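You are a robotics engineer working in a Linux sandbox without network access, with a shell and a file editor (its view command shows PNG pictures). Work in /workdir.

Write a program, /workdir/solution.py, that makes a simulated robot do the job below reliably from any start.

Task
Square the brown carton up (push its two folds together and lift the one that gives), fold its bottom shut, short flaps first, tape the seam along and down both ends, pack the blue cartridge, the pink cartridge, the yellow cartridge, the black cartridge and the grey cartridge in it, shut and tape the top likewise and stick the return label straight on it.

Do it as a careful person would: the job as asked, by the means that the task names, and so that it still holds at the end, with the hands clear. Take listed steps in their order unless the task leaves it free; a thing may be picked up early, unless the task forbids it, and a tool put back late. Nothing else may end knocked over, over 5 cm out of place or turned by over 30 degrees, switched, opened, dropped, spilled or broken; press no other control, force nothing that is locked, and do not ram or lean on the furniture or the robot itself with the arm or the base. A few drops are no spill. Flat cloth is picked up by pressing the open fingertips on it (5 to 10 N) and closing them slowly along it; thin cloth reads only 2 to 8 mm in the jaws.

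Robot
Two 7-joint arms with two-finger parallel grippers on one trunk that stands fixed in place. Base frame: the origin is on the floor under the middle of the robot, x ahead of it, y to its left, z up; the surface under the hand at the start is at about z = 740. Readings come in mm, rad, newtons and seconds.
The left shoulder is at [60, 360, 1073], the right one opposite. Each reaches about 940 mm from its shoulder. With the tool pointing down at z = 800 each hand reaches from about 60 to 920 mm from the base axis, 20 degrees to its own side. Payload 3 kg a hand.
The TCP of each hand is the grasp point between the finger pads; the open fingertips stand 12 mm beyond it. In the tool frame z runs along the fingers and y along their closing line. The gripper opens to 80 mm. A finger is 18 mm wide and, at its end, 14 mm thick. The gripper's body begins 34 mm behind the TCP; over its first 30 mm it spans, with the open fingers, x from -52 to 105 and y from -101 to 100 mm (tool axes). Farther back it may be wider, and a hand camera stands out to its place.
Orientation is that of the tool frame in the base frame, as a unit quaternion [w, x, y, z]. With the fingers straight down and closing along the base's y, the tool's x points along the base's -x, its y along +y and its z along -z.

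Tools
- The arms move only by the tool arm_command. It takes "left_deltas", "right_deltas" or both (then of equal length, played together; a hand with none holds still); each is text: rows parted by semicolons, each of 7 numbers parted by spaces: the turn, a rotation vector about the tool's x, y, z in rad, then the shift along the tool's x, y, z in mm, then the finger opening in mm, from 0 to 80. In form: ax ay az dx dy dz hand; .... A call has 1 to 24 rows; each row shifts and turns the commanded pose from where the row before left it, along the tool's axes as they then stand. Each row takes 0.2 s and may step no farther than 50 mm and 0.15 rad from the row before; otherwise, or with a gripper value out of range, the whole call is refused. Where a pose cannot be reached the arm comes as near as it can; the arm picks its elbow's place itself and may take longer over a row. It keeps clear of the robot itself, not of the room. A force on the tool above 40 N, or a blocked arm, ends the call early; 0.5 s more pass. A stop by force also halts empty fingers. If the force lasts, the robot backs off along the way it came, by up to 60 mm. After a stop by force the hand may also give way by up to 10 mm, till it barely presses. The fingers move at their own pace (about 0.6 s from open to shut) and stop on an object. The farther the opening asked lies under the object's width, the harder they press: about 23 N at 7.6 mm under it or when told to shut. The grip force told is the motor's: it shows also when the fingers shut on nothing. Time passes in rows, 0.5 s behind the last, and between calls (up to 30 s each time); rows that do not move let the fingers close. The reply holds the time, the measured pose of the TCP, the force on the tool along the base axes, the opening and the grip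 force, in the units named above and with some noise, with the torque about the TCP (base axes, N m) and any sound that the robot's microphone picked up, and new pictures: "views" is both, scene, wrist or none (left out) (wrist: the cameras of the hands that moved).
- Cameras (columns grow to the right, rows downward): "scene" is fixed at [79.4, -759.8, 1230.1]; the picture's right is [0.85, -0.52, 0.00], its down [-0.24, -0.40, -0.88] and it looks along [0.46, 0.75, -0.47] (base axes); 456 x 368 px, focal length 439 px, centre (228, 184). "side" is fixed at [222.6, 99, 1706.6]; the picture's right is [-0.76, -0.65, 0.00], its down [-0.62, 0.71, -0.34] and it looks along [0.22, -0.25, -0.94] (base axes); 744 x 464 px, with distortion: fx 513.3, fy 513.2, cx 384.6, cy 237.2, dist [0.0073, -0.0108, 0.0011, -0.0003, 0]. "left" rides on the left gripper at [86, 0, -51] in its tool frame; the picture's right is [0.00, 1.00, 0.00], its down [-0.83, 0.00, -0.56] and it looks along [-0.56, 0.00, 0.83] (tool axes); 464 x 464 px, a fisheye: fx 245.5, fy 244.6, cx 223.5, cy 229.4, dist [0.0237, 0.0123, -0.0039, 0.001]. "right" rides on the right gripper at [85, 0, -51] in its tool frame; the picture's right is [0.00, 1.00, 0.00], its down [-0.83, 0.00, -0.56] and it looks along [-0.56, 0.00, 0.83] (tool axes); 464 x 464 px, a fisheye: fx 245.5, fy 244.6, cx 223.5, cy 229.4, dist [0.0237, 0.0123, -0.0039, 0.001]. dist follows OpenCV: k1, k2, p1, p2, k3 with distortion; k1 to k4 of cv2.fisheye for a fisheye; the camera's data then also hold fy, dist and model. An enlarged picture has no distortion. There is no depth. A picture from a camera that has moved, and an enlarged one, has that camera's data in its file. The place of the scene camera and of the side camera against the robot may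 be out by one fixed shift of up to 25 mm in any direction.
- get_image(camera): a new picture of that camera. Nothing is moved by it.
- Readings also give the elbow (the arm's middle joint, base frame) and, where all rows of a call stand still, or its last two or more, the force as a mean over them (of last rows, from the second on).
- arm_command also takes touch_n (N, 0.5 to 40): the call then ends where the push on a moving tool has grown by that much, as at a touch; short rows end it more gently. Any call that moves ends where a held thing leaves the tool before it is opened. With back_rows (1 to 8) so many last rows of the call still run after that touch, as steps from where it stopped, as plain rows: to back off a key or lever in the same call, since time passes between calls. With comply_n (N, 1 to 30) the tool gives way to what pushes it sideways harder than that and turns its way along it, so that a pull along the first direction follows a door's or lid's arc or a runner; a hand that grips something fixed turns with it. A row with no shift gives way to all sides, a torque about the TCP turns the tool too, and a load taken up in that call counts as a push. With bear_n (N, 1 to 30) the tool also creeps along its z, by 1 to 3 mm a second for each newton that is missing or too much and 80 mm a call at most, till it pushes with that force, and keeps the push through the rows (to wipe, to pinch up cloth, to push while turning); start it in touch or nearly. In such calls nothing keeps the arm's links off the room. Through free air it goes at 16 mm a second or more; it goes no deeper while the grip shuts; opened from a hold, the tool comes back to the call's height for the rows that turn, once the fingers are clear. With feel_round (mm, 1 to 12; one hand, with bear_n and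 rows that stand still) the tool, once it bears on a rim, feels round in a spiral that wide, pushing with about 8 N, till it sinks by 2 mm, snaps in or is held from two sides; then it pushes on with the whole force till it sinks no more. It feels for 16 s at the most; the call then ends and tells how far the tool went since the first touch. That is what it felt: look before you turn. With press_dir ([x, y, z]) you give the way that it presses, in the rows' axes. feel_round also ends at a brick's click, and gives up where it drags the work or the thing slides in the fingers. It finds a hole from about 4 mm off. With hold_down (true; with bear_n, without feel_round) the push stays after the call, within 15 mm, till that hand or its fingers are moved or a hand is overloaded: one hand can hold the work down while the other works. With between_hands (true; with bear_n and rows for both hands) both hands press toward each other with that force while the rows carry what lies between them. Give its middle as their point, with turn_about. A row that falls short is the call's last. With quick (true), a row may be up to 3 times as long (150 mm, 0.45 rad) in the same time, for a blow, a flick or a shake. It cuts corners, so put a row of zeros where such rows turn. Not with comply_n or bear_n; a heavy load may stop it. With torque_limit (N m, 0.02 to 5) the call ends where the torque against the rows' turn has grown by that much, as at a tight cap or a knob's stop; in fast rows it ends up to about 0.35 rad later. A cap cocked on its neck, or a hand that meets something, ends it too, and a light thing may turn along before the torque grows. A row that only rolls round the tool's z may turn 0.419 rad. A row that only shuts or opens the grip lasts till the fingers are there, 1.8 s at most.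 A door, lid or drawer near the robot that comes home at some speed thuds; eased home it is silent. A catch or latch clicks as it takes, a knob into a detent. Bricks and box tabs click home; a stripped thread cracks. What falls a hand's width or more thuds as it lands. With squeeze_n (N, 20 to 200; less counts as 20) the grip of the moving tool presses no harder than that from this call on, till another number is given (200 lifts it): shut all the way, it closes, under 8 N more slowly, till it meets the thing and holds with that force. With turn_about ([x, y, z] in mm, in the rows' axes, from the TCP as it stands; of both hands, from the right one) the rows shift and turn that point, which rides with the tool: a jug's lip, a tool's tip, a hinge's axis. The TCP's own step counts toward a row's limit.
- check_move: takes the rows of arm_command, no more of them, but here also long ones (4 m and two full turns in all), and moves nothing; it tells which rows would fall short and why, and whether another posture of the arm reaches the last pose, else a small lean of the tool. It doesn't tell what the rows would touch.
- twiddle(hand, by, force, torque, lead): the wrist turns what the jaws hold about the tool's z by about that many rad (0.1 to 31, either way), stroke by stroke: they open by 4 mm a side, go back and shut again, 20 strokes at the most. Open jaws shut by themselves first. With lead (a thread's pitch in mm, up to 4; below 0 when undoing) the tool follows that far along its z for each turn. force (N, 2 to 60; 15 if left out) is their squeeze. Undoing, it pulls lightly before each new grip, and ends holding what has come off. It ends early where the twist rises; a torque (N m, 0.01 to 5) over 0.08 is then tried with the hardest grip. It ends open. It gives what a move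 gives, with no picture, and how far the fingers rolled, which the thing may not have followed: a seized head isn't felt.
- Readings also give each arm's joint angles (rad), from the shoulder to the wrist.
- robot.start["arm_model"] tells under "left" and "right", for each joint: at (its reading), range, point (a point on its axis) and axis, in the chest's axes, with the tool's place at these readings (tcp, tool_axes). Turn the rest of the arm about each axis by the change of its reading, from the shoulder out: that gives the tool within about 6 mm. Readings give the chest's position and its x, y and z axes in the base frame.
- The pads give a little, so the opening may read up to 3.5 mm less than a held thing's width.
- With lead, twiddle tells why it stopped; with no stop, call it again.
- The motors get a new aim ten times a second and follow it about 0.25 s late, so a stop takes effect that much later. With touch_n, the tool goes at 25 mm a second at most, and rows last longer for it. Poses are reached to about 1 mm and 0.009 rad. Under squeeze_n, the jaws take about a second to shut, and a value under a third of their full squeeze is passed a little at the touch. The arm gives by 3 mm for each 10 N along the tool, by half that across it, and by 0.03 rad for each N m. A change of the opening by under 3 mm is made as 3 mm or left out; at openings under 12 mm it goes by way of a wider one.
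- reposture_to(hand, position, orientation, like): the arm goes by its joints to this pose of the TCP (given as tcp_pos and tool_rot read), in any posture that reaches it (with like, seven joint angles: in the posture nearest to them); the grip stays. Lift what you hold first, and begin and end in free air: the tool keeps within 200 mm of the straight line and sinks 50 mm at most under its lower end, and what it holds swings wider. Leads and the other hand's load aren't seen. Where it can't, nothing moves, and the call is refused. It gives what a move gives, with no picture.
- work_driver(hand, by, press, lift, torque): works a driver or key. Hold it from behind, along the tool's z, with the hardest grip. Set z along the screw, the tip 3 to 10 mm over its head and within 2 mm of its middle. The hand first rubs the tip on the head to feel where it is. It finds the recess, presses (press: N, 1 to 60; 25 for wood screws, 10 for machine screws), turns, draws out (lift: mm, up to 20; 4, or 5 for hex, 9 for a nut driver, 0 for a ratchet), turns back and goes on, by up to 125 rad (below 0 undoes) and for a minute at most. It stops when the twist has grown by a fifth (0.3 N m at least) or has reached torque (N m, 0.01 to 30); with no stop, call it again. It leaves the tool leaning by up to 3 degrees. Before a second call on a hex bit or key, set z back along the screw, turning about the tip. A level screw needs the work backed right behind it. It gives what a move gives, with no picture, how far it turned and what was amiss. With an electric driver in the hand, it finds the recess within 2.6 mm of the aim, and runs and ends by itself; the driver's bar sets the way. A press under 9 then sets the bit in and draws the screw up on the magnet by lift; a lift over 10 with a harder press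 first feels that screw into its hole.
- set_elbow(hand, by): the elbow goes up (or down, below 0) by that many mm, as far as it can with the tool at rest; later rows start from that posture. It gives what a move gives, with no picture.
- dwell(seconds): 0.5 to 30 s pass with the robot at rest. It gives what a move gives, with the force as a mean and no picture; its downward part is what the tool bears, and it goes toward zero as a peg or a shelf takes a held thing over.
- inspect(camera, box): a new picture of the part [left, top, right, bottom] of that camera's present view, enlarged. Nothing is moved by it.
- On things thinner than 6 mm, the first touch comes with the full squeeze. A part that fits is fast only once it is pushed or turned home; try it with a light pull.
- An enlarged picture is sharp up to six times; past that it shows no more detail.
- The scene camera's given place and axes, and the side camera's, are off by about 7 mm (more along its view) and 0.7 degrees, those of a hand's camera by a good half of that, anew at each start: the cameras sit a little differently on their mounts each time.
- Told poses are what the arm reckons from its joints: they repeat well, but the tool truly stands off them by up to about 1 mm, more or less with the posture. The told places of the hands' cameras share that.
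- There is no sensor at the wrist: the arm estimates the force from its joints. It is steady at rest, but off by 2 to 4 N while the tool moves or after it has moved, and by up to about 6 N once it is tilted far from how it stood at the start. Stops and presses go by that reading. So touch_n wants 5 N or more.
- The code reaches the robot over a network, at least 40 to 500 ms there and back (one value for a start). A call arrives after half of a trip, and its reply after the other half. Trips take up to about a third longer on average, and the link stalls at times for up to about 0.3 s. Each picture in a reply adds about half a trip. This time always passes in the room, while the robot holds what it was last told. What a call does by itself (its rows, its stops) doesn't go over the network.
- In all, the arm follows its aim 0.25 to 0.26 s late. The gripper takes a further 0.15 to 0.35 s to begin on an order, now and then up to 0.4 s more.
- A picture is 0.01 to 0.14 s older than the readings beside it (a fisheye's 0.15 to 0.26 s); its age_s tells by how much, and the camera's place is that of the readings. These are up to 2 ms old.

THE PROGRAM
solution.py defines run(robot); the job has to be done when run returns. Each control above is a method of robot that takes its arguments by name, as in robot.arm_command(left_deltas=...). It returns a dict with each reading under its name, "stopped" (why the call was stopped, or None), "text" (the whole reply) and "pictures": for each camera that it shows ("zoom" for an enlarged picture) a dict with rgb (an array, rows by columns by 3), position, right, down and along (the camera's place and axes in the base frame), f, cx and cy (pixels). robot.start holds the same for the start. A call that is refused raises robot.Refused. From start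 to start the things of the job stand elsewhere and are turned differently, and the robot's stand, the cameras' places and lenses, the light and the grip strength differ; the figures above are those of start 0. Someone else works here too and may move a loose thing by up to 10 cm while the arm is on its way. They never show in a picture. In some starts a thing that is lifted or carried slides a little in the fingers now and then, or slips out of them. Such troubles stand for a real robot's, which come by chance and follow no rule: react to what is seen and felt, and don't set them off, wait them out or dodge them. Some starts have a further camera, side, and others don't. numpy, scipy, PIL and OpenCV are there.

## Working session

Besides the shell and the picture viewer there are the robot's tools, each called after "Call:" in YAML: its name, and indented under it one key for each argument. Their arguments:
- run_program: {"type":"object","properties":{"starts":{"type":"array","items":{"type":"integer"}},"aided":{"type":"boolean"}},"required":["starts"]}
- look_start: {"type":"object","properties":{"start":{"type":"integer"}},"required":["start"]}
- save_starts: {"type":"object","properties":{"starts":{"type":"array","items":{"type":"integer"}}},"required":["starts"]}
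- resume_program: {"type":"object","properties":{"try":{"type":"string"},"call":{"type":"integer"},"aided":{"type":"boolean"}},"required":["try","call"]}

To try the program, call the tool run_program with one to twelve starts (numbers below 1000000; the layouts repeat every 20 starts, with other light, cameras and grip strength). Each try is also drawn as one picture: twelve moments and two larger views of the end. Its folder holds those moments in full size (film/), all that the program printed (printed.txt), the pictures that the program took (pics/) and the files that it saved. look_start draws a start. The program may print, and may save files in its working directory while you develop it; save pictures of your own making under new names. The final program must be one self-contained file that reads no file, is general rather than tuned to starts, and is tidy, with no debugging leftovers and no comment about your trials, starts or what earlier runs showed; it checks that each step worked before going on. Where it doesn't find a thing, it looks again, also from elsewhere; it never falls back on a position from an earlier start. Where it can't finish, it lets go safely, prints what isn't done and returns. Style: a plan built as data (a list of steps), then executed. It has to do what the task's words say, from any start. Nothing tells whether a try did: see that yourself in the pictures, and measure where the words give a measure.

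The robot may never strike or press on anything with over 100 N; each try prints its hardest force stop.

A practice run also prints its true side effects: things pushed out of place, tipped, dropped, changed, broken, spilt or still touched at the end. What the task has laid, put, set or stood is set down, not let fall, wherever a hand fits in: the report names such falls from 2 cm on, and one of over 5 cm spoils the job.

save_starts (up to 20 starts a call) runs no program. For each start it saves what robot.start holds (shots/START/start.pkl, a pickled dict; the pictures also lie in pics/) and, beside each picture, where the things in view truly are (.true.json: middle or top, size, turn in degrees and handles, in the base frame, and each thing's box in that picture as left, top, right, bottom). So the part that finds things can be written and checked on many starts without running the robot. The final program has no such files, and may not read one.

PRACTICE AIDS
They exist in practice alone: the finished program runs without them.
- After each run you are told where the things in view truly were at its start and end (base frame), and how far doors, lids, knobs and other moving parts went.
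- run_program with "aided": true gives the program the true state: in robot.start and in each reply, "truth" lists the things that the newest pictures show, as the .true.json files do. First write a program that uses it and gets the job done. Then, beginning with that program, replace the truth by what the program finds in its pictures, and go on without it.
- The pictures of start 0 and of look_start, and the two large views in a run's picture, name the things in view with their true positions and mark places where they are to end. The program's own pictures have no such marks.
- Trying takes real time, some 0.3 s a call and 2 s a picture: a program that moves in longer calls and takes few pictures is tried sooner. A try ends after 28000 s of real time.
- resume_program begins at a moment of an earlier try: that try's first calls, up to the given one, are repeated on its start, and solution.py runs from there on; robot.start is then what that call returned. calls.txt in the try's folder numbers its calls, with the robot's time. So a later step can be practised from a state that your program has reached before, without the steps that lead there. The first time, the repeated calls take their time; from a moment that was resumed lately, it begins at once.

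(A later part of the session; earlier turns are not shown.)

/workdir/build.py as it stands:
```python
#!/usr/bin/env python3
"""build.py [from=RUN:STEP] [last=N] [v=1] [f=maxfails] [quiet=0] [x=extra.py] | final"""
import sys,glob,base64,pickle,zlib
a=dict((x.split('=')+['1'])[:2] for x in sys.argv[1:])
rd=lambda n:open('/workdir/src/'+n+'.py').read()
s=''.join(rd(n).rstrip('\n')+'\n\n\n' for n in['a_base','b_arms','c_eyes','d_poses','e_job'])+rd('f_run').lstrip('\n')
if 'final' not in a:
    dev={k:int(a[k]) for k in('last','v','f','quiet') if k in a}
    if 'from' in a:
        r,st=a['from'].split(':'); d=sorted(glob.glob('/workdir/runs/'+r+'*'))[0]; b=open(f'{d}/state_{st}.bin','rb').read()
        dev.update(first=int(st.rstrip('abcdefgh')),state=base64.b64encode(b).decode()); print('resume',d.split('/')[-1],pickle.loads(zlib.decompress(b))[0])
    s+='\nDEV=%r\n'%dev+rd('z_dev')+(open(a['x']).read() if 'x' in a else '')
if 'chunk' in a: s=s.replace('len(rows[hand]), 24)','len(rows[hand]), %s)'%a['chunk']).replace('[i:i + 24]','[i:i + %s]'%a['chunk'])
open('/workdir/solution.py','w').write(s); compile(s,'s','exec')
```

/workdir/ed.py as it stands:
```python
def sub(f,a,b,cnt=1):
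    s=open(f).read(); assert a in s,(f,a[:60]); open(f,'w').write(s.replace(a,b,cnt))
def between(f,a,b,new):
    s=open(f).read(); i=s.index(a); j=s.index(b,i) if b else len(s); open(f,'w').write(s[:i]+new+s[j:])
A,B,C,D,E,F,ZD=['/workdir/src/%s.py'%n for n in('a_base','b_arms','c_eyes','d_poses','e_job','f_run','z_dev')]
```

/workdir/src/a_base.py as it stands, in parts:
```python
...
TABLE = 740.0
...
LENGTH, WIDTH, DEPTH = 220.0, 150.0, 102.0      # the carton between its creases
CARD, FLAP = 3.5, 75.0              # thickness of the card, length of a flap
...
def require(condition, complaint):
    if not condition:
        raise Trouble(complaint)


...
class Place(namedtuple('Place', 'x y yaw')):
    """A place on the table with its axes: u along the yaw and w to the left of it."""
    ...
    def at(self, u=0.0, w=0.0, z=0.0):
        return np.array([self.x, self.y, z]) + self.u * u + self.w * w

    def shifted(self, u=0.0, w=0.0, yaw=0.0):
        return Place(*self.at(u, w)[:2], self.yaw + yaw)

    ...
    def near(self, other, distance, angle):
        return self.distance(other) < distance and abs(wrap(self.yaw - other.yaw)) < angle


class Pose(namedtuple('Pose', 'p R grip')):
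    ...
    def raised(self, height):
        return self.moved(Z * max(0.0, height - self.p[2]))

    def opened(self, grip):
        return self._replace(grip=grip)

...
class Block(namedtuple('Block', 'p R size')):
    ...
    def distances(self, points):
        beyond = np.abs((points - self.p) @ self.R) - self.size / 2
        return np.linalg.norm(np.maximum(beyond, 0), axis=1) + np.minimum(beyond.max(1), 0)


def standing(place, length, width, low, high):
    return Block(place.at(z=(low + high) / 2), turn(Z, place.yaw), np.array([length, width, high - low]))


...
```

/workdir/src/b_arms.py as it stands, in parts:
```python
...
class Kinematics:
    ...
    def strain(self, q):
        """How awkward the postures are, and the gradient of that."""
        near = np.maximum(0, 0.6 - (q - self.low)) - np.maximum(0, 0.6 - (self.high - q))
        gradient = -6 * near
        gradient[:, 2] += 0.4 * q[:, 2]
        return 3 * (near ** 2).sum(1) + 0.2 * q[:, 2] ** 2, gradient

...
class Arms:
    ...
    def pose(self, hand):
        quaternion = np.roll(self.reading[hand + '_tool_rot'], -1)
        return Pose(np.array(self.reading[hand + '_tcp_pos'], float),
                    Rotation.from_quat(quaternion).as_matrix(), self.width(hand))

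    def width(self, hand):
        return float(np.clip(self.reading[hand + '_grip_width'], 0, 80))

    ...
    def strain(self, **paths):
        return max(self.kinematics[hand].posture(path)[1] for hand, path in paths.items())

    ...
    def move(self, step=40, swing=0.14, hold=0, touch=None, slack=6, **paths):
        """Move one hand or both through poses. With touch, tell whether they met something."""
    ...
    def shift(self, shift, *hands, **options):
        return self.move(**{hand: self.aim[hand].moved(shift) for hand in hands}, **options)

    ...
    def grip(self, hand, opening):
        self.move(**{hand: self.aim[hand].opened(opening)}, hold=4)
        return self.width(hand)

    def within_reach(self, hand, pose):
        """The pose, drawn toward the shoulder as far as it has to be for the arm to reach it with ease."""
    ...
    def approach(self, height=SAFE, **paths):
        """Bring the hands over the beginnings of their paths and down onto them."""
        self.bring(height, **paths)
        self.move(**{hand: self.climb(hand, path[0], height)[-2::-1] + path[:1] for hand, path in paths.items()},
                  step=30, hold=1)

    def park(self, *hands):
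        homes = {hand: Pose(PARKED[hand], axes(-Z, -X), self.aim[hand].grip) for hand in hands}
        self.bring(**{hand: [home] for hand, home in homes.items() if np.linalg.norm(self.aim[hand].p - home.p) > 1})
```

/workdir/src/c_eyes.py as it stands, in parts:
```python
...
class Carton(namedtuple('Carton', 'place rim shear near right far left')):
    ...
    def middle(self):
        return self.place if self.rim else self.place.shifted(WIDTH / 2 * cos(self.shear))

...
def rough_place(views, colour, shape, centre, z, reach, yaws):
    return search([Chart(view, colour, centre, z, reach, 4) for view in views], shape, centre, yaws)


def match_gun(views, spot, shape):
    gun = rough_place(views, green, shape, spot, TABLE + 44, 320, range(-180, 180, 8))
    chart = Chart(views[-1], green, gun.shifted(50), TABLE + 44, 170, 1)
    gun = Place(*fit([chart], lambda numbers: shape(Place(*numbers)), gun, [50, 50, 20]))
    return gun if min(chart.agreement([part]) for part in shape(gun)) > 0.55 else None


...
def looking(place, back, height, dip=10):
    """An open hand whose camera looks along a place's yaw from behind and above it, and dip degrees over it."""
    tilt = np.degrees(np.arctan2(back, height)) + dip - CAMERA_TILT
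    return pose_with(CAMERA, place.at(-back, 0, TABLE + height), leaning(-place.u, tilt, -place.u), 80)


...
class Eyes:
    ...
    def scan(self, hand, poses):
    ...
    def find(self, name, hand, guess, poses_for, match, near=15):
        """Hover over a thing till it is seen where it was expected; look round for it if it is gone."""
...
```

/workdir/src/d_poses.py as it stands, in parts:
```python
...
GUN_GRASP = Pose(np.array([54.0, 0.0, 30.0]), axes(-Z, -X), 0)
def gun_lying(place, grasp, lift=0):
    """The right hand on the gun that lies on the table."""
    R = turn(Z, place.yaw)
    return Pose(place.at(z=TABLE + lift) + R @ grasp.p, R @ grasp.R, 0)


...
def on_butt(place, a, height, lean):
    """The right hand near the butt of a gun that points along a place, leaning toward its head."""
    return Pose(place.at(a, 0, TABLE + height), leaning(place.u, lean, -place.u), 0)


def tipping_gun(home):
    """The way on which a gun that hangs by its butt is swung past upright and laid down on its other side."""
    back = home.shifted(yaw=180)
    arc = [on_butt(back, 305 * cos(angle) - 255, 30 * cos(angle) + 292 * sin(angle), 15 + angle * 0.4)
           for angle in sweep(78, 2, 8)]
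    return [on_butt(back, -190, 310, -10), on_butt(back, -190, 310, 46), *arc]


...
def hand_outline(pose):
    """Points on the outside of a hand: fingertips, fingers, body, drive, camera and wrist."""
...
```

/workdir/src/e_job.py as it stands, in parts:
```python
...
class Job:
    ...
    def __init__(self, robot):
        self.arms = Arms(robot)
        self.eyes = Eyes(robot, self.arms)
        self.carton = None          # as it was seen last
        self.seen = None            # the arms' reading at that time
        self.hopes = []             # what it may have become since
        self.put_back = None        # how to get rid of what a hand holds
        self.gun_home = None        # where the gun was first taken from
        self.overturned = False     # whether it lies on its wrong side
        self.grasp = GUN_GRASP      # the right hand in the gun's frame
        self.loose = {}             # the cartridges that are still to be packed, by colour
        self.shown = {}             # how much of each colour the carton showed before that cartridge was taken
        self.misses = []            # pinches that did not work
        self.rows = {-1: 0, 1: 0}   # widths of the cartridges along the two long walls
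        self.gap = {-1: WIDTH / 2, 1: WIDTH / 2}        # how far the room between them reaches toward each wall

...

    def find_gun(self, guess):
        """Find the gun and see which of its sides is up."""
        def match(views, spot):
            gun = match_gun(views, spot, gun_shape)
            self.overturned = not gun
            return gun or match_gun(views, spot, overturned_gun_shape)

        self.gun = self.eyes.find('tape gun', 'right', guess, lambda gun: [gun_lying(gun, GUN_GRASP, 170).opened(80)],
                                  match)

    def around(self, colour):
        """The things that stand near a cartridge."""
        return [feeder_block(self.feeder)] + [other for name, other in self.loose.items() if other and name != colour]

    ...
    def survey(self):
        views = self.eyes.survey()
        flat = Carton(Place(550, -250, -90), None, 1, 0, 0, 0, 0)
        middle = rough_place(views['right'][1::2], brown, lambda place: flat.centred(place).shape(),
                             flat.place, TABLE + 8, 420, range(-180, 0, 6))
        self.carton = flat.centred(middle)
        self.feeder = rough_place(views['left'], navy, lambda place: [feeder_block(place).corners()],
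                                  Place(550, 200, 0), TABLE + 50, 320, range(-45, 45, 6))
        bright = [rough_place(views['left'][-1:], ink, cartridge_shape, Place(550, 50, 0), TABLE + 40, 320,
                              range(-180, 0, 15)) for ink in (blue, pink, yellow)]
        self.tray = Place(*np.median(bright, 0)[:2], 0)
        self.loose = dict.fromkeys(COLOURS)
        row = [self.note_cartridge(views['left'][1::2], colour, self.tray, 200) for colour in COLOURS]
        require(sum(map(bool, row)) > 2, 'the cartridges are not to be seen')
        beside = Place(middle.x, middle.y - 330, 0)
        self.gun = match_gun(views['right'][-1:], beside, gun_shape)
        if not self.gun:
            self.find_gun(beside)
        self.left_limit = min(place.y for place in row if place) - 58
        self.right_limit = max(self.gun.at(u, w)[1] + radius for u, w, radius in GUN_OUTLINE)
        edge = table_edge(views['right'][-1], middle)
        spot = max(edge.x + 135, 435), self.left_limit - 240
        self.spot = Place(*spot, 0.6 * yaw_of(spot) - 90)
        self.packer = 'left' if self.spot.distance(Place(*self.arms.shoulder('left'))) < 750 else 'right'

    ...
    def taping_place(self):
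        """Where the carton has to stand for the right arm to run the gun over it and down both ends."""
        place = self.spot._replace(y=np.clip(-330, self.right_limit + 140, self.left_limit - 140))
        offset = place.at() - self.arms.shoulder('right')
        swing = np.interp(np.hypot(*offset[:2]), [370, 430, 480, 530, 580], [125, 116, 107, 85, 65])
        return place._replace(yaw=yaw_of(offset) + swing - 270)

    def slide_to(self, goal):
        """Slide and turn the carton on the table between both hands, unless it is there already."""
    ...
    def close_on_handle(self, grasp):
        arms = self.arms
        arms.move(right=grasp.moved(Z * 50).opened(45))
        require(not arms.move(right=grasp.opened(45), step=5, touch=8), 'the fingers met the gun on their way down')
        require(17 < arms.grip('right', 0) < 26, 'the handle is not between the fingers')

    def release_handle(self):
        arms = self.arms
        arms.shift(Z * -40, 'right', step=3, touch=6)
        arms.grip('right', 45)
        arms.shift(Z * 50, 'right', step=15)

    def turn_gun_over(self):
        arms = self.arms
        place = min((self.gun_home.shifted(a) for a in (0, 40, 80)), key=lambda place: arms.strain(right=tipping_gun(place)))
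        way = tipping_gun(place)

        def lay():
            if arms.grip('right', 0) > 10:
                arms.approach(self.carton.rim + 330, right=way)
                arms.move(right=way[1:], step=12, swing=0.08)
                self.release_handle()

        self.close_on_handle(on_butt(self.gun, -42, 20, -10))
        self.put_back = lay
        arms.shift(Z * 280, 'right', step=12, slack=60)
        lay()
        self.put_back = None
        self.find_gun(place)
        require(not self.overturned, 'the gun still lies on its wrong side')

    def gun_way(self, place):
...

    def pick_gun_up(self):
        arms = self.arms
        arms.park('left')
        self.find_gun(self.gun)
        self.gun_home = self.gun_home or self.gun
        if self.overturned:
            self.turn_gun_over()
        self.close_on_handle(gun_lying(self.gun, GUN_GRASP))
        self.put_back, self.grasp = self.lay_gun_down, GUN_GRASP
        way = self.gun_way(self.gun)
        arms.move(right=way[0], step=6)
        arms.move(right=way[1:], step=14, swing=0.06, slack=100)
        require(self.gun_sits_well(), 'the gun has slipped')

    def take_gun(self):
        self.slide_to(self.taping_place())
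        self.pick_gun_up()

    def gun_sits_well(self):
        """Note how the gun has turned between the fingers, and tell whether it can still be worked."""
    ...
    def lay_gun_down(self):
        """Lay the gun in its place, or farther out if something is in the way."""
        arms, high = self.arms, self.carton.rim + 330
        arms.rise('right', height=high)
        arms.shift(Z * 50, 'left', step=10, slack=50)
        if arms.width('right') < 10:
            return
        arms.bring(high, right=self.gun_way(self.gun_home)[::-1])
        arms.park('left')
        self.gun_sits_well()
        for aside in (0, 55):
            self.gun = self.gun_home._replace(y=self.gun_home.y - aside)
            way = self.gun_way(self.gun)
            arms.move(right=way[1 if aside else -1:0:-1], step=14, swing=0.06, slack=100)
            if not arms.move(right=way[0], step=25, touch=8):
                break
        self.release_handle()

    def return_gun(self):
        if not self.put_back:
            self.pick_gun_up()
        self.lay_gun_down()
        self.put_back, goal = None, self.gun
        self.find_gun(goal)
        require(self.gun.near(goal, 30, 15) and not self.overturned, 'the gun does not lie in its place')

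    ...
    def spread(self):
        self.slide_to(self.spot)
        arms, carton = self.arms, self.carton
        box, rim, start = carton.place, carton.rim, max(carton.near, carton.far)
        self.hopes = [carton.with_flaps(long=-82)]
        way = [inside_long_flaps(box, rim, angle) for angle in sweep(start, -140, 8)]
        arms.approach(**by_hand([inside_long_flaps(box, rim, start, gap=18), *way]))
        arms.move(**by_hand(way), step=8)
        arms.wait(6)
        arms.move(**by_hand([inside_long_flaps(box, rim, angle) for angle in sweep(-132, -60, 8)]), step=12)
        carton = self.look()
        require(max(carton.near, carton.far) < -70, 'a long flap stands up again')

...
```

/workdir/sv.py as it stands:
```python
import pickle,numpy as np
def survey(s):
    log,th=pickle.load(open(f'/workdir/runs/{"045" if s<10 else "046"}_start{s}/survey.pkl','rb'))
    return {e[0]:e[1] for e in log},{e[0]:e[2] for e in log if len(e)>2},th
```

```bash
cd /workdir; python3 - <<'E'
from ed import *
sub(E,"max(carton.near, carton.far) < -70","max(carton.near, carton.far) < -55")
between(E,"    def find_gun(self, guess):","    def around(",'''    def find_gun(self):
        """Find the gun and see which of its sides is up. If there is no telling where it is, look from afar first."""
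        def match(views, spot):
            gun = match_gun(views, spot, gun_shape)
            self.overturned = not gun
            return gun or match_gun(views, spot, overturned_gun_shape)

        guess, self.gun = self.gun, None
        if not guess:
            spot = self.carton.middle.shifted(200)._replace(yaw=0)
            views = [*self.eyes.scan('right', [looking(spot.shifted(0, w), 20, 480, 0) for w in (-130, 130)])]
            guess = rough_place(views, green, gun_shape, spot, TABLE + 44, 420, range(-180, 180, 8))
            guess = match(views[:1], guess) or match(views[1:], guess) or guess
        self.gun = self.eyes.find('tape gun', 'right', guess, lambda gun: [gun_lying(gun, GUN_GRASP, 170).opened(80)],
                                  match)

''')
sub(E,"""            spot = self.carton.middle.shifted(200)._replace(yaw=0)
            views = [*self.eyes.scan('right', [looking(spot.shifted(0, w), 20, 480, 0) for w in (-130, 130)])]
""","""            spot = Place(self.carton.middle.x + 80, self.carton.middle.y - 180, 0)
            views = self.eyes.scan('right', [looking(spot.shifted(w=w), 20, 480, 0) for w in (-130, 130)])
""")
sub(E,"""        beside = Place(middle.x, middle.y - 330, 0)
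        self.gun = match_gun(views['right'][-1:], beside, gun_shape)
        if not self.gun:
            self.find_gun(beside)
""","""        self.gun = match_gun(views['right'][-1:], Place(middle.x, middle.y - 330, 0), gun_shape)
        if not self.gun:
            self.find_gun()
""")
sub(E,"""        self.gun_home = None        # where""","""        self.gun = None             # where the gun is thought to lie
        self.gun_home = None        # where""")
sub(E,"""        def lay():
            if arms.grip('right', 0) > 10:
                arms.approach(self.carton.rim + 330, right=way)
                arms.move(right=way[1:], step=12, swing=0.08)
                self.release_handle()
""","""        def lay():
            self.gun = None
            if arms.grip('right', 0) > 10:
                arms.approach(self.carton.rim + 330, right=way)
                arms.move(right=way[1:], step=12, swing=0.08)
                self.release_handle()
                self.gun = place
""")
sub(E,"self.find_gun(place)","self.find_gun()")
sub(E,"""        self.find_gun(self.gun)
        self.gun_home = self.gun_home or self.gun
""","""        self.find_gun()
        self.gun_home = self.gun_home or self.gun
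        carton = standing(self.carton.place, LENGTH + 2 * CARD, WIDTH + 2 * CARD, TABLE, self.carton.rim + 40)
        hand = on_butt(self.gun, -42, 20, -10) if self.overturned else gun_lying(self.gun, GUN_GRASP)
        if carton.distances(hand_outline(hand)).min() < 5:
            self.slide_to(Place(self.spot.x, self.left_limit - 130, -90))
            arms.park('left')
            self.find_gun()
""")
sub(E,"""        self.slide_to(self.taping_place())
        self.pick_gun_up()
""","""        self.slide_to(self.taping_place())
        self.pick_gun_up()
        require(self.carton.place.near(self.taping_place(), 22, 7), 'the carton had to make way for the gun')
""")
sub(E,"""        if arms.width('right') < 10:
            return
""","""        if arms.width('right') < 10:
            self.gun = None
            return
""")
sub(E,"""        self.find_gun(goal)
        require(self.gun.near""","""        require(goal, 'the gun has left the fingers')
        self.find_gun()
        require(self.gun.near""")
E
grep -n "gun_shape\|find_gun" src/e_job.py; sed -n '/def turn_gun_over/,/def tape(/p;/def lay_gun_down/,/def check_tape/p' src/e_job.py
```

```text
46:    def find_gun(self):
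49:            gun = match_gun(views, spot, gun_shape)
51:            return gun or match_gun(views, spot, overturned_gun_shape)
57:            guess = rough_place(views, green, gun_shape, spot, TABLE + 44, 420, range(-180, 180, 8))
98:        self.gun = match_gun(views['right'][-1:], Place(middle.x, middle.y - 330, 0), gun_shape)
100:            self.find_gun()
277:        self.find_gun()
287:        self.find_gun()
294:            self.find_gun()
391:        self.find_gun()
    def turn_gun_over(self):
        arms = self.arms
        place = min((self.gun_home.shifted(a) for a in (0, 40, 80)), key=lambda place: arms.strain(right=tipping_gun(place)))
        way = tipping_gun(place)

        def lay():
            self.gun = None
            if arms.grip('right', 0) > 10:
                arms.approach(self.carton.rim + 330, right=way)
                arms.move(right=way[1:], step=12, swing=0.08)
                self.release_handle()
                self.gun = place

        self.close_on_handle(on_butt(self.gun, -42, 20, -10))
        self.put_back = lay
        arms.shift(Z * 280, 'right', step=12, slack=60)
        lay()
        self.put_back = None
        self.find_gun()
        require(not self.overturned, 'the gun still lies on its wrong side')

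    def gun_way(self, place):
        return [self.arms.within_reach('right', pose) if pose.p[2] > SAFE - 200 else pose
                for pose in gun_raising(place, self.grasp, self.carton.place.yaw + 90)]

    def pick_gun_up(self):
        arms = self.arms
        arms.park('left')
        self.find_gun()
        self.gun_home = self.gun_home or self.gun
        carton = standing(self.carton.place, LENGTH + 2 * CARD, WIDTH + 2 * CARD, TABLE, self.carton.rim + 40)
        hand = on_butt(self.gun, -42, 20, -10) if self.overturned else gun_lying(self.gun, GUN_GRASP)
        if carton.distances(hand_outline(hand)).min() < 5:
            self.slide_to(Place(self.spot.x, self.left_limit - 130, -90))
            arms.park('left')
            self.find_gun()
        if self.overturned:
            self.turn_gun_over()
        self.close_on_handle(gun_lying(self.gun, GUN_GRASP))
        self.put_back, self.grasp = self.lay_gun_down, GUN_GRASP
        way = self.gun_way(self.gun)
        arms.move(right=way[0], step=6)
        arms.move(right=way[1:], step=14, swing=0.06, slack=100)
        require(self.gun_sits_well(), 'the gun has slipped')

    def take_gun(self):
        self.slide_to(self.taping_place())
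        self.pick_gun_up()
        require(self.carton.place.near(self.taping_place(), 22, 7), 'the carton had to make way for the gun')

    def gun_sits_well(self):
        """Note how the gun has turned between the fingers, and tell whether it can still be worked."""
        droop = np.clip(gun_droop(self.eyes.view('right'), self.arms.pose('right')), -10, 22)
        self.grasp = self.grasp._replace(R=leaning(-X, droop, -X))
        return 17 < self.arms.width('right') < 26 and -10 < droop < 12

    def tape(self):
    def lay_gun_down(self):
        """Lay the gun in its place, or farther out if something is in the way."""
        arms, high = self.arms, self.carton.rim + 330
        arms.rise('right', height=high)
        arms.shift(Z * 50, 'left', step=10, slack=50)
        if arms.width('right') < 10:
            self.gun = None
            return
        arms.bring(high, right=self.gun_way(self.gun_home)[::-1])
        arms.park('left')
        self.gun_sits_well()
        for aside in (0, 55):
            self.gun = self.gun_home._replace(y=self.gun_home.y - aside)
            way = self.gun_way(self.gun)
            arms.move(right=way[1 if aside else -1:0:-1], step=14, swing=0.06, slack=100)
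            if not arms.move(right=way[0], step=25, touch=8):
                break
        self.release_handle()

    def return_gun(self):
        if not self.put_back:
            self.pick_gun_up()
        self.lay_gun_down()
        self.put_back, goal = None, self.gun
        require(goal, 'the gun has left the fingers')
        self.find_gun()
        require(self.gun.near(goal, 30, 15) and not self.overturned, 'the gun does not lie in its place')

    def check_tape(self):
```

```bash
cd /workdir; python3 - <<'E'
from ed import *
between(E,"        place = min((self.gun_home.shifted(a)","        self.find_gun()\n        require(not self.overturned","""        places = [self.gun_home.shifted(a) for a in (0, 40, 80)]
        place = min(places, key=lambda place: arms.strain(right=tipping_gun(place)))
        way, high = tipping_gun(place), self.carton.rim + 330

        def lay():
            if arms.grip('right', 0) > 10:
                above = [arms.within_reach('right', pose.raised(high)) for pose in (arms.aim['right'], way[0])]
                arms.move(right=above, step=14, swing=0.06, slack=300)
                arms.approach(high, right=way)
                arms.move(right=way[1:], step=12, swing=0.08)
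                self.release_handle()
                self.gun = place

        self.close_on_handle(on_butt(self.gun, -42, 20, -10))
        self.put_back, self.gun = lay, None
        arms.shift(Z * 280, 'right', step=12, slack=60)
        lay()
        self.put_back = None
""")
sub(E,"""        way = self.gun_way(self.gun)
        arms.move(right=way[0], step=6)""","""        way, self.gun = self.gun_way(self.gun), None
        arms.move(right=way[0], step=6)""")
sub(E,"""            self.gun = None
            return
        arms.bring""","""            return
        arms.bring""")
sub(E,"""            self.gun = self.gun_home._replace(y=self.gun_home.y - aside)
            way = self.gun_way(self.gun)
""","""            place = self.gun_home._replace(y=self.gun_home.y - aside)
            way = self.gun_way(place)
""")
sub(E,"""                break
        self.release_handle()
""","""                break
        self.release_handle()
        self.gun = place
""")
sub(E,"""        self.put_back, goal = None, self.gun
        require(goal, 'the gun has left the fingers')
        self.find_gun()
        require(self.gun.near(goal, 30, 15) and not""","""        self.put_back = None
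        self.find_gun()
        require(self.gun.near(self.gun_home, 75, 15) and not""")
sub(E,"# where the gun is thought to lie","# where the gun lies, if that is known")
E
python3 mock.py 0 3 13 16 last=25; ./build.py v=2 f=6
```

```text
0 edge 246 spot 435 -227 gap 477 t1223  
    
3 edge 445 spot 580 -256 gap 506 t1252  
    17 nor_sink=2 limitr+7@522=5 limitr+7@527=2 leafr=17 | 24 limitl-7@551=2
13 edge 247 spot 435 -171 gap 502 t343 FAIL 7:take_gun the carton had to make way for the gun 
    2 gunr=7
16 edge 442 spot 577 -274 gap 484 t1252  
    
```

```bash
cd /workdir; sed -i "s/        if carton.distances(hand_outline(hand)).min() < 5:/        print('CL',round(carton.distances(hand_outline(hand)).min()))\n&/" src/e_job.py; python3 mock.py last=7 | grep -A1 CL | grep -v '^--' | paste - - | cut -c1-80; sed -i "/print('CL'/d" src/e_job.py
```

```text
CL 22	0 edge 246 spot 435 -227 gap 477 t301  
CL 126	1 edge 249 spot 435 -325 gap 513 t326  
CL 73	2 edge 296 spot 435 -282 gap 462 t304  
CL 98	3 edge 445 spot 580 -256 gap 506 t329  
CL 58	4 edge 348 spot 483 -229 gap 516 t303  
CL 171	5 edge 297 spot 435 -365 gap 504 t326  
CL 62	6 edge 348 spot 483 -291 gap 456 t324  
CL 41	7 edge 346 spot 481 -293 gap 444 t325  
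CL 73	8 edge 250 spot 435 -304 gap 482 t328  
CL 89	9 edge 297 spot 435 -266 gap 476 t303  
CL 59	10 edge 252 spot 435 -284 gap 474 t302  
CL 95	11 edge 299 spot 435 -321 gap 482 t327  
CL 81	12 edge 245 spot 435 -291 gap 499 t326  
CL -22	13 edge 247 spot 435 -171 gap 502 t343 FAIL 7:take_gun the carton had to 
CL 65	14 edge 349 spot 484 -262 gap 477 t324  
CL 77	15 edge 245 spot 435 -313 gap 503 t327  
CL 101	16 edge 442 spot 577 -274 gap 484 t330  
CL 42	17 edge 349 spot 484 -266 gap 477 t325  
CL 16	18 edge 297 spot 435 -258 gap 437 t302  
CL 19	19 edge 250 spot 435 -228 gap 475 t302  
```

```bash
cd /workdir; python3 - <<'E'
from ed import *
sub(E,"np.clip(-330, self.right_limit + 140, self.left_limit - 140)","np.clip(-330, self.gun_home.at(54)[1] + 240, self.left_limit - 140)")
sub(E,"        self.gun_home = self.gun_home or self.gun\n","")
sub(E,"        self.left_limit = min(","        self.gun_home = self.gun\n        self.left_limit = min(")
sub(E,"        self.gun_home = None        # where the gun was first taken from\n","")
E
LEAF=50 python3 mock.py last=22 | paste - - | cut -c1-200
```

```text
0 edge 246 spot 435 -227 gap 477 t1079  	    
1 edge 249 spot 435 -325 gap 513 t1106  	    2 gunr=7 | 17 leafr=38
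2 edge 296 spot 435 -282 gap 462 t1081  	    
3 edge 445 spot 580 -256 gap 506 t1106  	    17 nor_sink=2 limitr+7@521=5 limitr+7@526=2 leafr=17
4 edge 348 spot 483 -229 gap 516 t1082  	    17 leafl=40
5 edge 297 spot 435 -365 gap 504 t1104  	    13 cartonr@526=14
6 edge 348 spot 483 -291 gap 456 t1104  	    17 leafr=35
7 edge 346 spot 481 -293 gap 444 t1102  	    11 gunr=5 | 17 leafr=24
8 edge 250 spot 435 -304 gap 482 t1108  	    1 box-edge=-17 | 2 gunr=7 | 12 leafr=34 | 19 leafr=24 | 21 leafr=42
9 edge 297 spot 435 -266 gap 476 t1083  	    17 leafl=16
10 edge 252 spot 435 -284 gap 474 t1082  	    
11 edge 299 spot 435 -321 gap 482 t1105  	    1 box-tray=4 box-edge=-6
13 edge 247 spot 435 -171 gap 502 t341 FAIL 7:take_gun the carton had to make way for the gun 	    2 gunr=7
12 edge 245 spot 435 -291 gap 499 t1106  	    2 gunr=7 | 13 cartonr@526=14 | 17 leafr=16 | 19 leafr=42
14 edge 349 spot 484 -262 gap 477 t1104  	    
15 edge 245 spot 435 -313 gap 503 t1105  	    2 gunr=7 | 19 leafr=43
16 edge 442 spot 577 -274 gap 484 t1106  	    17 leafr=31
17 edge 349 spot 484 -266 gap 477 t1105  	    
18 edge 297 spot 435 -258 gap 437 t1080  	    1 box-gun=7 | 2 gunr=4
19 edge 250 spot 435 -228 gap 475 t1080  	    19 leafr=48
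```

```bash
cd /workdir; sed -i "s/        if carton.distances(hand_outline(hand)).min() < 5:/        print('CL',round(carton.distances(hand_outline(hand)).min()),self.gun,self.carton.place,self.taping_place())\n&/" src/e_job.py; python3 mock.py 13 last=7 | sed 's/np.float64//g'| cut -c1-300; sed -i "/print('CL'/d" src/e_job.py
```

```text
CL 2 Place(x=(354.0), y=(-468.0), yaw=-20) Place(x=435, y=(-246.4690877395861), yaw=(-131.42770441832408)) Place(x=435, y=(-246.4690877395861), yaw=(-131.42770441832408))
13 edge 247 spot 435 -171 gap 502 t341 FAIL 7:take_gun the carton had to make way for the gun 
    2 gunr=7
```

```bash
cd /workdir; sed -i 's/self.gun_home.at(54)\[1\] + 240/self.gun_home.at(54)[1] + 258/' src/e_job.py; LEAF=50 python3 mock.py 0 4 7 13 18 19 2 17 last=22 | paste - - | cut -c1-200;  ./build.py v=2 f=6
```

```text
4 edge 348 spot 483 -229 gap 516 t1080  	    17 leafl=40
0 edge 246 spot 435 -227 gap 477 t1079  	    
13 edge 247 spot 435 -171 gap 502 t1080  	    2 gunr=7 | 12 leafr=43 | 19 leafr=33
7 edge 346 spot 481 -293 gap 444 t1102  	    11 gunr=5 | 17 leafr=24
19 edge 250 spot 435 -228 gap 475 t1080  	    19 leafr=48
18 edge 297 spot 435 -258 gap 437 t1080  	    1 box-gun=7 | 2 gunr=4
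2 edge 296 spot 435 -282 gap 462 t1081  	    
17 edge 349 spot 484 -266 gap 477 t1105  	    
```

Call:
run_program:
  starts: [34,38,53,43,45,48,49,41]
  aided: true

```text
start 34: the program ran to its end; ended at 1466 s after 657 calls; force stops 0; side effects: none; picture: runs/096_start34/film.png
truly, at the start (base frame, mm): brown carton middle [538.0, -163.0, 742.0], turned -88.0 degrees; blue cartridge middle [462.0, 34.0, 764.0], turned -87.0 degrees; brown carton inside top [493.0, -164.0, 818.0], turned -88.0 degrees; pink cartridge middle [518.0, 35.0, 764.0], turned -92.0 degrees; yellow cartridge middle [574.0, 36.0, 764.0], turned -88.0 degrees; black cartridge middle [630.0, 36.0, 764.0], turned -86.0 degrees; grey cartridge middle [686.0, 37.0, 764.0], turned -91.0 degrees; return label middle [570.0, 178.0, 815.0], turned -71.0 degrees; label feeder middle [601.0, 189.0, 777.0], turned -71.0 degrees; brown carton left wall middle [536.0, -127.0, 748.0], turned to 2.0 degrees (shut 90.0, open 0.0); brown carton left bottom flap middle [451.0, -131.0, 748.0], turned to 0.0 degrees (shut 90.0, open 0.0); brown carton back wall middle [544.0, -312.0, 751.0], turned to 178.0 degrees (shut 90.0, open 0.0); brown carton front bottom flap middle [449.0, -166.0, 742.0], turned to 0.0 degrees (shut 90.0, open 0.0); brown carton back bottom flap middle [455.0, -316.0, 751.0], turned to 0.0 degrees (shut 90.0, open 0.0); brown carton left top flap middle [621.0, -124.0, 748.0], turned to 0.0 degrees (shut 90.0, open 0.0); brown carton front top flap middle [626.0, -159.0, 742.0], turned to 0.0 degrees (shut 90.0, open 0.0)
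truly, at the end (base frame, mm): brown carton middle [411.0, -235.0, 866.0], turned -107.0 degrees; blue cartridge middle [462.0, 34.0, 764.0], turned -87.0 degrees; brown carton inside top [484.0, -258.0, 911.0], turned -107.0 degrees; pink cartridge middle [518.0, 35.0, 764.0], turned -92.0 degrees; yellow cartridge middle [574.0, 36.0, 764.0], turned -88.0 degrees; black cartridge middle [630.0, 36.0, 764.0], turned -86.0 degrees; grey cartridge middle [686.0, 37.0, 764.0], turned -91.0 degrees; return label middle [570.0, 178.0, 815.0], turned -71.0 degrees; brown carton right wall middle [450.0, -368.0, 866.0], turned to 87.6 degrees (shut 90.0, open 0.0); brown carton right bottom flap middle [463.0, -332.0, 913.0], turned to 90.0 degrees (shut 90.0, open 0.0); green tape gun middle [539.0, -570.0, 769.0], turned 23.0 degrees; label feeder middle [601.0, 189.0, 777.0], turned -71.0 degrees; brown carton right top flap middle [450.0, -368.0, 782.0], turned to -0.0 degrees (shut 90.0, open 0.0); brown carton back bottom flap middle [519.0, -275.0, 918.0], turned to 89.3 degrees (shut 90.0, open 0.0); brown carton front bottom flap middle [447.0, -247.0, 917.0], turned to 90.3 degrees (shut 90.0, open 0.0)
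truly, parts that move: brown carton left wall turns from 90 (shut) to 0 (open) degrees: 2 at the start, 2 to 96.9 on the way, 87.6 at the end; brown carton left bottom flap turns from 90 (shut) to 0 (open) degrees: 0 at the start, 0 to 149.8 on the way, 90 at the end; brown carton back wall turns from 90 (shut) to 0 (open) degrees: 178 at the start, 45 to 178 on the way, 92.4 at the end; brown carton front bottom flap turns from 90 (shut) to 0 (open) degrees: 0 at the start, 0 to 90.3 on the way, 90.3 at the end; brown carton back bottom flap turns from 90 (shut) to 0 (open) degrees: 0 at the start, -2 to 90.3 on the way, 89.3 at the end; brown carton left top flap turns from 90 (shut) to 0 (open) degrees: 0 at the start, 0 to 0 on the way, 0 at the end; brown carton front top flap turns from 90 (shut) to 0 (open) degrees: 0 at the start, -1.1 to 0.7 on the way, -0.4 at the end; brown carton back top flap turns from 90 (shut) to 0 (open) degrees: 0 at the start, 0 to 1.6 on the way, 0.7 at the end
nd 14 mm down, the left end 32 mm down
   653 l [ 480  400 1090] F[ 0  0 -1] g80.0 RP 
   654 r [ 400 -650 1090] F[ 1 -1  0] g80.0 RP 
LEFT 17
                                                                                                                                                                                                                                                                                                                                                                                                                                                                                                                                                                                                                                                                                                                                                                                                                                                                                                                                                                                                                                                                                                                                                                                                                                                                                           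                                                                                                                                                                                                                                                                                                                                                                                                                                                                                                                                                                                                                                                                                                                                                                                     
END t1465 [(10, 'there is no tape on the left end 14 mm down, the l'), (10, 'there is no tape on the left end 14 mm down, the l'), (9, 'stopped in row 7 (right hand): the held thing left'), (9, 'the right hand fell short of its pose'), (10, 'there is no tape on the left end 14 mm down, the l'), (10, 'there is no tape on the left end 14 mm down, the l')]

start 38: the program ran to its end; ended at 584 s after 291 calls; force stops 3, the hardest at 47 N; side effects: none; picture: runs/096_start38/film.png
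truly, at the start (base frame, mm): brown carton middle [514.0, -165.0, 742.0], turned -112.0 degrees; blue cartridge middle [570.0, 42.0, 764.0], turned 90.0 degrees; brown carton inside top [473.0, -149.0, 818.0], turned -112.0 degrees; pink cartridge middle [514.0, 44.0, 764.0], turned 85.0 degrees; yellow cartridge middle [458.0, 46.0, 764.0], turned 89.0 degrees; black cartridge middle [402.0, 48.0, 764.0], turned 91.0 degrees; grey cartridge middle [346.0, 51.0, 764.0], turned 86.0 degrees; return label middle [513.0, 210.0, 815.0], turned -74.0 degrees; label feeder middle [545.0, 219.0, 777.0], turned -74.0 degrees; brown carton back top flap middle [542.0, -337.0, 751.0], turned to 0.0 degrees (shut 90.0, open 0.0); brown carton front top flap middle [597.0, -197.0, 742.0], turned to 0.0 degrees (shut 90.0, open 0.0); brown carton left top flap middle [606.0, -163.0, 748.0], turned to 0.0 degrees (shut 90.0, open 0.0); carton leaflet middle [842.0, -234.0, 873.0], turned -103.0 degrees; brown carton back wall middle [459.0, -304.0, 751.0], turned to 178.0 degrees (shut 90.0, open 0.0); brown carton left wall middle [527.0, -132.0, 748.0], turned to 2.0 degrees (shut 90.0, open 0.0); brown carton back bottom flap middle [377.0, -272.0, 751.0], turned to 0.0 degrees (shut 90.0, open 0.0)
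truly, at the end (base frame, mm): brown carton middle [381.0, -210.0, 866.0], turned -135.0 degrees; blue cartridge middle [570.0, 43.0, 764.0], turned 90.0 degrees; brown carton inside top [435.0, -265.0, 911.0], turned -135.0 degrees; pink cartridge middle [514.0, 45.0, 764.0], turned 85.0 degrees; yellow cartridge middle [458.0, 47.0, 764.0], turned 89.0 degrees; black cartridge middle [402.0, 49.0, 764.0], turned 91.0 degrees; grey cartridge middle [346.0, 52.0, 764.0], turned 86.0 degrees; return label middle [513.0, 210.0, 815.0], turned -74.0 degrees; label feeder middle [545.0, 219.0, 777.0], turned -74.0 degrees; brown carton right bottom flap middle [382.0, -319.0, 913.0], turned to 90.1 degrees (shut 90.0, open 0.0); brown carton right wall middle [355.0, -345.0, 866.0], turned to 88.3 degrees (shut 90.0, open 0.0); brown carton back bottom flap middle [466.0, -301.0, 941.0], turned to 50.9 degrees (shut 90.0, open 0.0); brown carton back wall middle [487.0, -322.0, 866.0], turned to 91.7 degrees (shut 90.0, open 0.0); green tape gun middle [520.0, -357.0, 767.0], turned -109.0 degrees; brown carton right top flap middle [355.0, -345.0, 782.0], turned to -0.1 degrees (shut 90.0, open 0.0); brown carton front bottom flap middle [402.0, -232.0, 941.0], turned to 51.7 degrees (shut 90.0, open 0.0)
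truly, parts that move: brown carton back top flap turns from 90 (shut) to 0 (open) degrees: 0 at the start, 0 to 1.9 on the way, 1.3 at the end; brown carton front top flap turns from 90 (shut) to 0 (open) degrees: 0 at the start, -0.4 to 1.6 on the way, -0.3 at the end; brown carton left top flap turns from 90 (shut) to 0 (open) degrees: 0 at the start, 0 to 1.4 on the way, 1.4 at the end; brown carton back wall turns from 90 (shut) to 0 (open) degrees: 178 at the start, 45 to 178 on the way, 91.7 at the end; brown carton left wall turns from 90 (shut) to 0 (open) degrees: 2 at the start, 2 to 135 on the way, 88.3 at the end; brown carton back bottom flap turns from 90 (shut) to 0 (open) degrees: 0 at the start, -2.1 to 90.3 on the way, 50.9 at the end; brown carton left bottom flap turns from 90 (shut) to 0 (open) degrees: 0 at the start, 0 to 148.6 on the way, 88.3 at the end; brown carton front bottom flap turns from 90 (shut) to 0 (open) degrees: 0 at the start, -1 to 88.6 on the way, 51.7 at the end
 -1] g79.7  
    287 gun NOT FOUND
    287 OVERTURNED NOT FOUND
FAILED 287 [('take_gun', 1514), ('pick_gun_up', 1496)]
Could not take the tape gun for the bottom: the tape gun is not to be seen
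   288 r [ 437 -330 1071] F[ 0  1 -1] g79.7  
   289 r [ 400 -650 1090] F[0 1 0] g79.7 RP 
LEFT 20
                                                                                                                                                                                                                                                                                                                                                                                                                                                                                                                                                                                                                                                                                                                                                                                                                                                                                                                                                                                                                                                                                                                                                                                                                                                                                                                                                                                                                                                                                                                                                                                                                                                                                                                                                                                                                                                                                                                                                                                                                                                                                
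END t584 [(7, 'stopped in row 18 (right hand): the force on the t'), (7, 'stopped in row 7 (right hand): the arm was blocked'), (7, 'the tape gun is not to be seen'), (7, 'the tape gun is not to be seen')]

start 53: the program ran to its end; ended at 673 s after 335 calls; force stops 1, the hardest at 40 N; side effects: none; picture: runs/096_start53/film.png
truly, at the start (base frame, mm): brown carton middle [446.0, -76.0, 742.0], turned -75.0 degrees; blue cartridge middle [353.0, 142.0, 764.0], turned -93.0 degrees; brown carton inside top [403.0, -88.0, 818.0], turned -75.0 degrees; pink cartridge middle [409.0, 138.0, 764.0], turned -98.0 degrees; yellow cartridge middle [465.0, 133.0, 764.0], turned -94.0 degrees; black cartridge middle [521.0, 129.0, 764.0], turned -92.0 degrees; grey cartridge middle [576.0, 124.0, 764.0], turned -97.0 degrees; return label middle [417.0, 283.0, 815.0], turned -84.0 degrees; brown carton left wall middle [436.0, -42.0, 748.0], turned to 2.0 degrees (shut 90.0, open 0.0); brown carton left top flap middle [518.0, -19.0, 748.0], turned to 0.0 degrees (shut 90.0, open 0.0); label feeder middle [450.0, 287.0, 777.0], turned -84.0 degrees; brown carton front top flap middle [531.0, -52.0, 742.0], turned to 0.0 degrees (shut 90.0, open 0.0); brown carton left bottom flap middle [354.0, -64.0, 748.0], turned to 0.0 degrees (shut 90.0, open 0.0); brown carton front bottom flap middle [360.0, -99.0, 742.0], turned to 0.0 degrees (shut 90.0, open 0.0); brown carton back wall middle [485.0, -220.0, 751.0], turned to 178.0 degrees (shut 90.0, open 0.0); brown carton back top flap middle [571.0, -197.0, 751.0], turned to 0.0 degrees (shut 90.0, open 0.0)
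truly, at the end (base frame, mm): brown carton middle [383.0, -188.0, 866.0], turned -126.0 degrees; blue cartridge middle [353.0, 142.0, 764.0], turned -93.0 degrees; brown carton inside top [444.0, -233.0, 911.0], turned -126.0 degrees; pink cartridge middle [409.0, 138.0, 764.0], turned -98.0 degrees; yellow cartridge middle [465.0, 133.0, 764.0], turned -94.0 degrees; black cartridge middle [521.0, 129.0, 764.0], turned -92.0 degrees; grey cartridge middle [576.0, 124.0, 764.0], turned -97.0 degrees; return label middle [417.0, 283.0, 815.0], turned -84.0 degrees; label feeder middle [450.0, 287.0, 777.0], turned -84.0 degrees; green tape gun middle [490.0, -451.0, 789.0], turned -150.0 degrees; brown carton right wall middle [376.0, -326.0, 866.0], turned to 87.4 degrees (shut 90.0, open 0.0); brown carton right bottom flap middle [400.0, -296.0, 914.0], turned to 89.4 degrees (shut 90.0, open 0.0); brown carton back bottom flap middle [478.0, -266.0, 940.0], turned to 53.0 degrees (shut 90.0, open 0.0); cartridge tray middle [465.0, 133.0, 747.0], turned -95.0 degrees; brown carton back wall middle [502.0, -284.0, 866.0], turned to 92.6 degrees (shut 90.0, open 0.0); brown carton right top flap middle [376.0, -326.0, 782.0], turned to -0.0 degrees (shut 90.0, open 0.0)
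truly, parts that move: brown carton left wall turns from 90 (shut) to 0 (open) degrees: 2 at the start, 2 to 96.5 on the way, 87.4 at the end; brown carton left top flap turns from 90 (shut) to 0 (open) degrees: 0 at the start, 0 to 0 on the way, 0 at the end; brown carton front top flap turns from 90 (shut) to 0 (open) degrees: 0 at the start, -2.2 to 0.7 on the way, 0.3 at the end; brown carton left bottom flap turns from 90 (shut) to 0 (open) degrees: 0 at the start, 0 to 153.4 on the way, 91.7 at the end; brown carton front bottom flap turns from 90 (shut) to 0 (open) degrees: 0 at the start, -0.7 to 90.3 on the way, 52.4 at the end; brown carton back wall turns from 90 (shut) to 0 (open) degrees: 178 at the start, 45 to 178 on the way, 92.6 at the end; brown carton back top flap turns from 90 (shut) to 0 (open) degrees: 0 at the start, 0 to 1.9 on the way, 1.1 at the end; brown carton right bottom flap turns from 90 (shut) to 0 (open) degrees: -0 at the start, -0 to 147.6 on the way, 89.4 at the end
take_gun', 1514), ('pick_gun_up', 1496)]
Could not take the tape gun for the bottom: the tape gun is not to be seen
   333 r [ 504 -379 1070] F[ 0  1 -1] g79.8  
   334 r [ 401 -650 1090] F[0 1 1] g79.8 RP 
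LEFT 20
                                                                                                                                                                                                                                                                                                                                                                                                                                                                                                                                                                                                                                                                                                                                                                                                                                                                                                                                                                                                                                                                                                                                                                                                                                                                                                                                                                                                                                                                                                                                                                                                                                                                                                                                                                                                                                                                                                                                                                                                                                                                                
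END t672 [(8, 'stopped in row 4 (right hand): the arm was blocked'), (8, 'stopped in row 4 (right hand): the force on the to'), (7, 'the tape gun is not to be seen'), (7, 'the tape gun is not to be seen'), (7, 'the tape gun is not to be seen'), (7, 'the tape gun is not to be seen')]

start 43: the program ran to its end; ended at 1701 s after 749 calls; force stops 0; side effects: blue cartridge was let fall 2 cm into its place; picture: runs/096_start43/film.png
truly, at the start (base frame, mm): brown carton middle [650.0, -215.0, 742.0], turned -105.0 degrees; blue cartridge middle [564.0, 48.0, 764.0], turned -90.0 degrees; brown carton inside top [607.0, -204.0, 818.0], turned -105.0 degrees; pink cartridge middle [620.0, 46.0, 764.0], turned -95.0 degrees; yellow cartridge middle [676.0, 44.0, 764.0], turned -91.0 degrees; black cartridge middle [732.0, 42.0, 764.0], turned -89.0 degrees; grey cartridge middle [788.0, 40.0, 764.0], turned -94.0 degrees; return label middle [646.0, 187.0, 815.0], turned -84.0 degrees; brown carton back wall middle [610.0, -360.0, 751.0], turned to 178.0 degrees (shut 90.0, open 0.0); brown carton back bottom flap middle [525.0, -337.0, 751.0], turned to 0.0 degrees (shut 90.0, open 0.0); brown carton right bottom flap middle [519.0, -372.0, 744.0], turned to -0.0 degrees (shut 90.0, open 0.0); brown carton front bottom flap middle [564.0, -192.0, 742.0], turned to 0.0 degrees (shut 90.0, open 0.0); brown carton left wall middle [659.0, -181.0, 748.0], turned to 2.0 degrees (shut 90.0, open 0.0); brown carton left bottom flap middle [577.0, -159.0, 748.0], turned to 0.0 degrees (shut 90.0, open 0.0); brown carton back top flap middle [696.0, -383.0, 751.0], turned to 0.0 degrees (shut 90.0, open 0.0); label feeder middle [679.0,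 191.0, 777.0], turned -84.0 degrees
truly, at the end (base frame, mm): brown carton middle [656.0, -268.0, 792.0], turned -104.0 degrees; blue cartridge middle [527.0, -233.0, 766.0], turned 76.0 degrees; brown carton inside top [581.0, -249.0, 748.0], turned -104.0 degrees; pink cartridge middle [641.0, -268.0, 765.0], turned 76.0 degrees; yellow cartridge middle [618.0, -260.0, 767.0], turned 76.0 degrees; black cartridge middle [594.0, -256.0, 767.0], turned 76.0 degrees; grey cartridge middle [571.0, -241.0, 766.0], turned 77.0 degrees; return label middle [538.0, -232.0, 845.0], turned 166.0 degrees; label feeder middle [679.0, 191.0, 777.0], turned -84.0 degrees; brown carton right top flap middle [561.0, -323.0, 839.0], turned to 90.0 degrees (shut 90.0, open 0.0); brown carton right wall middle [553.0, -360.0, 792.0], turned to 87.5 degrees (shut 90.0, open 0.0)
truly, parts that move: brown carton back wall turns from 90 (shut) to 0 (open) degrees: 178 at the start, 45 to 178 on the way, 92.5 at the end; brown carton back bottom flap turns from 90 (shut) to 0 (open) degrees: 0 at the start, -2 to 90.3 on the way, 90 at the end; brown carton right bottom flap turns from 90 (shut) to 0 (open) degrees: -0 at the start, -0 to 149.4 on the way, 89.7 at the end; brown carton front bottom flap turns from 90 (shut) to 0 (open) degrees: 0 at the start, 0 to 90.3 on the way, 90 at the end; brown carton left wall turns from 90 (shut) to 0 (open) degrees: 2 at the start, 2 to 135 on the way, 87.5 at the end; brown carton left bottom flap turns from 90 (shut) to 0 (open) degrees: 0 at the start, 0 to 148.1 on the way, 89.7 at the end; brown carton back top flap turns from 90 (shut) to 0 (open) degrees: 0 at the start, -141.4 to 90.3 on the way, 90.2 at the end; brown carton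 front top flap turns from 90 (shut) to 0 (open) degrees: 0 at the start, -138.5 to 90.3 on the way, 90 at the end
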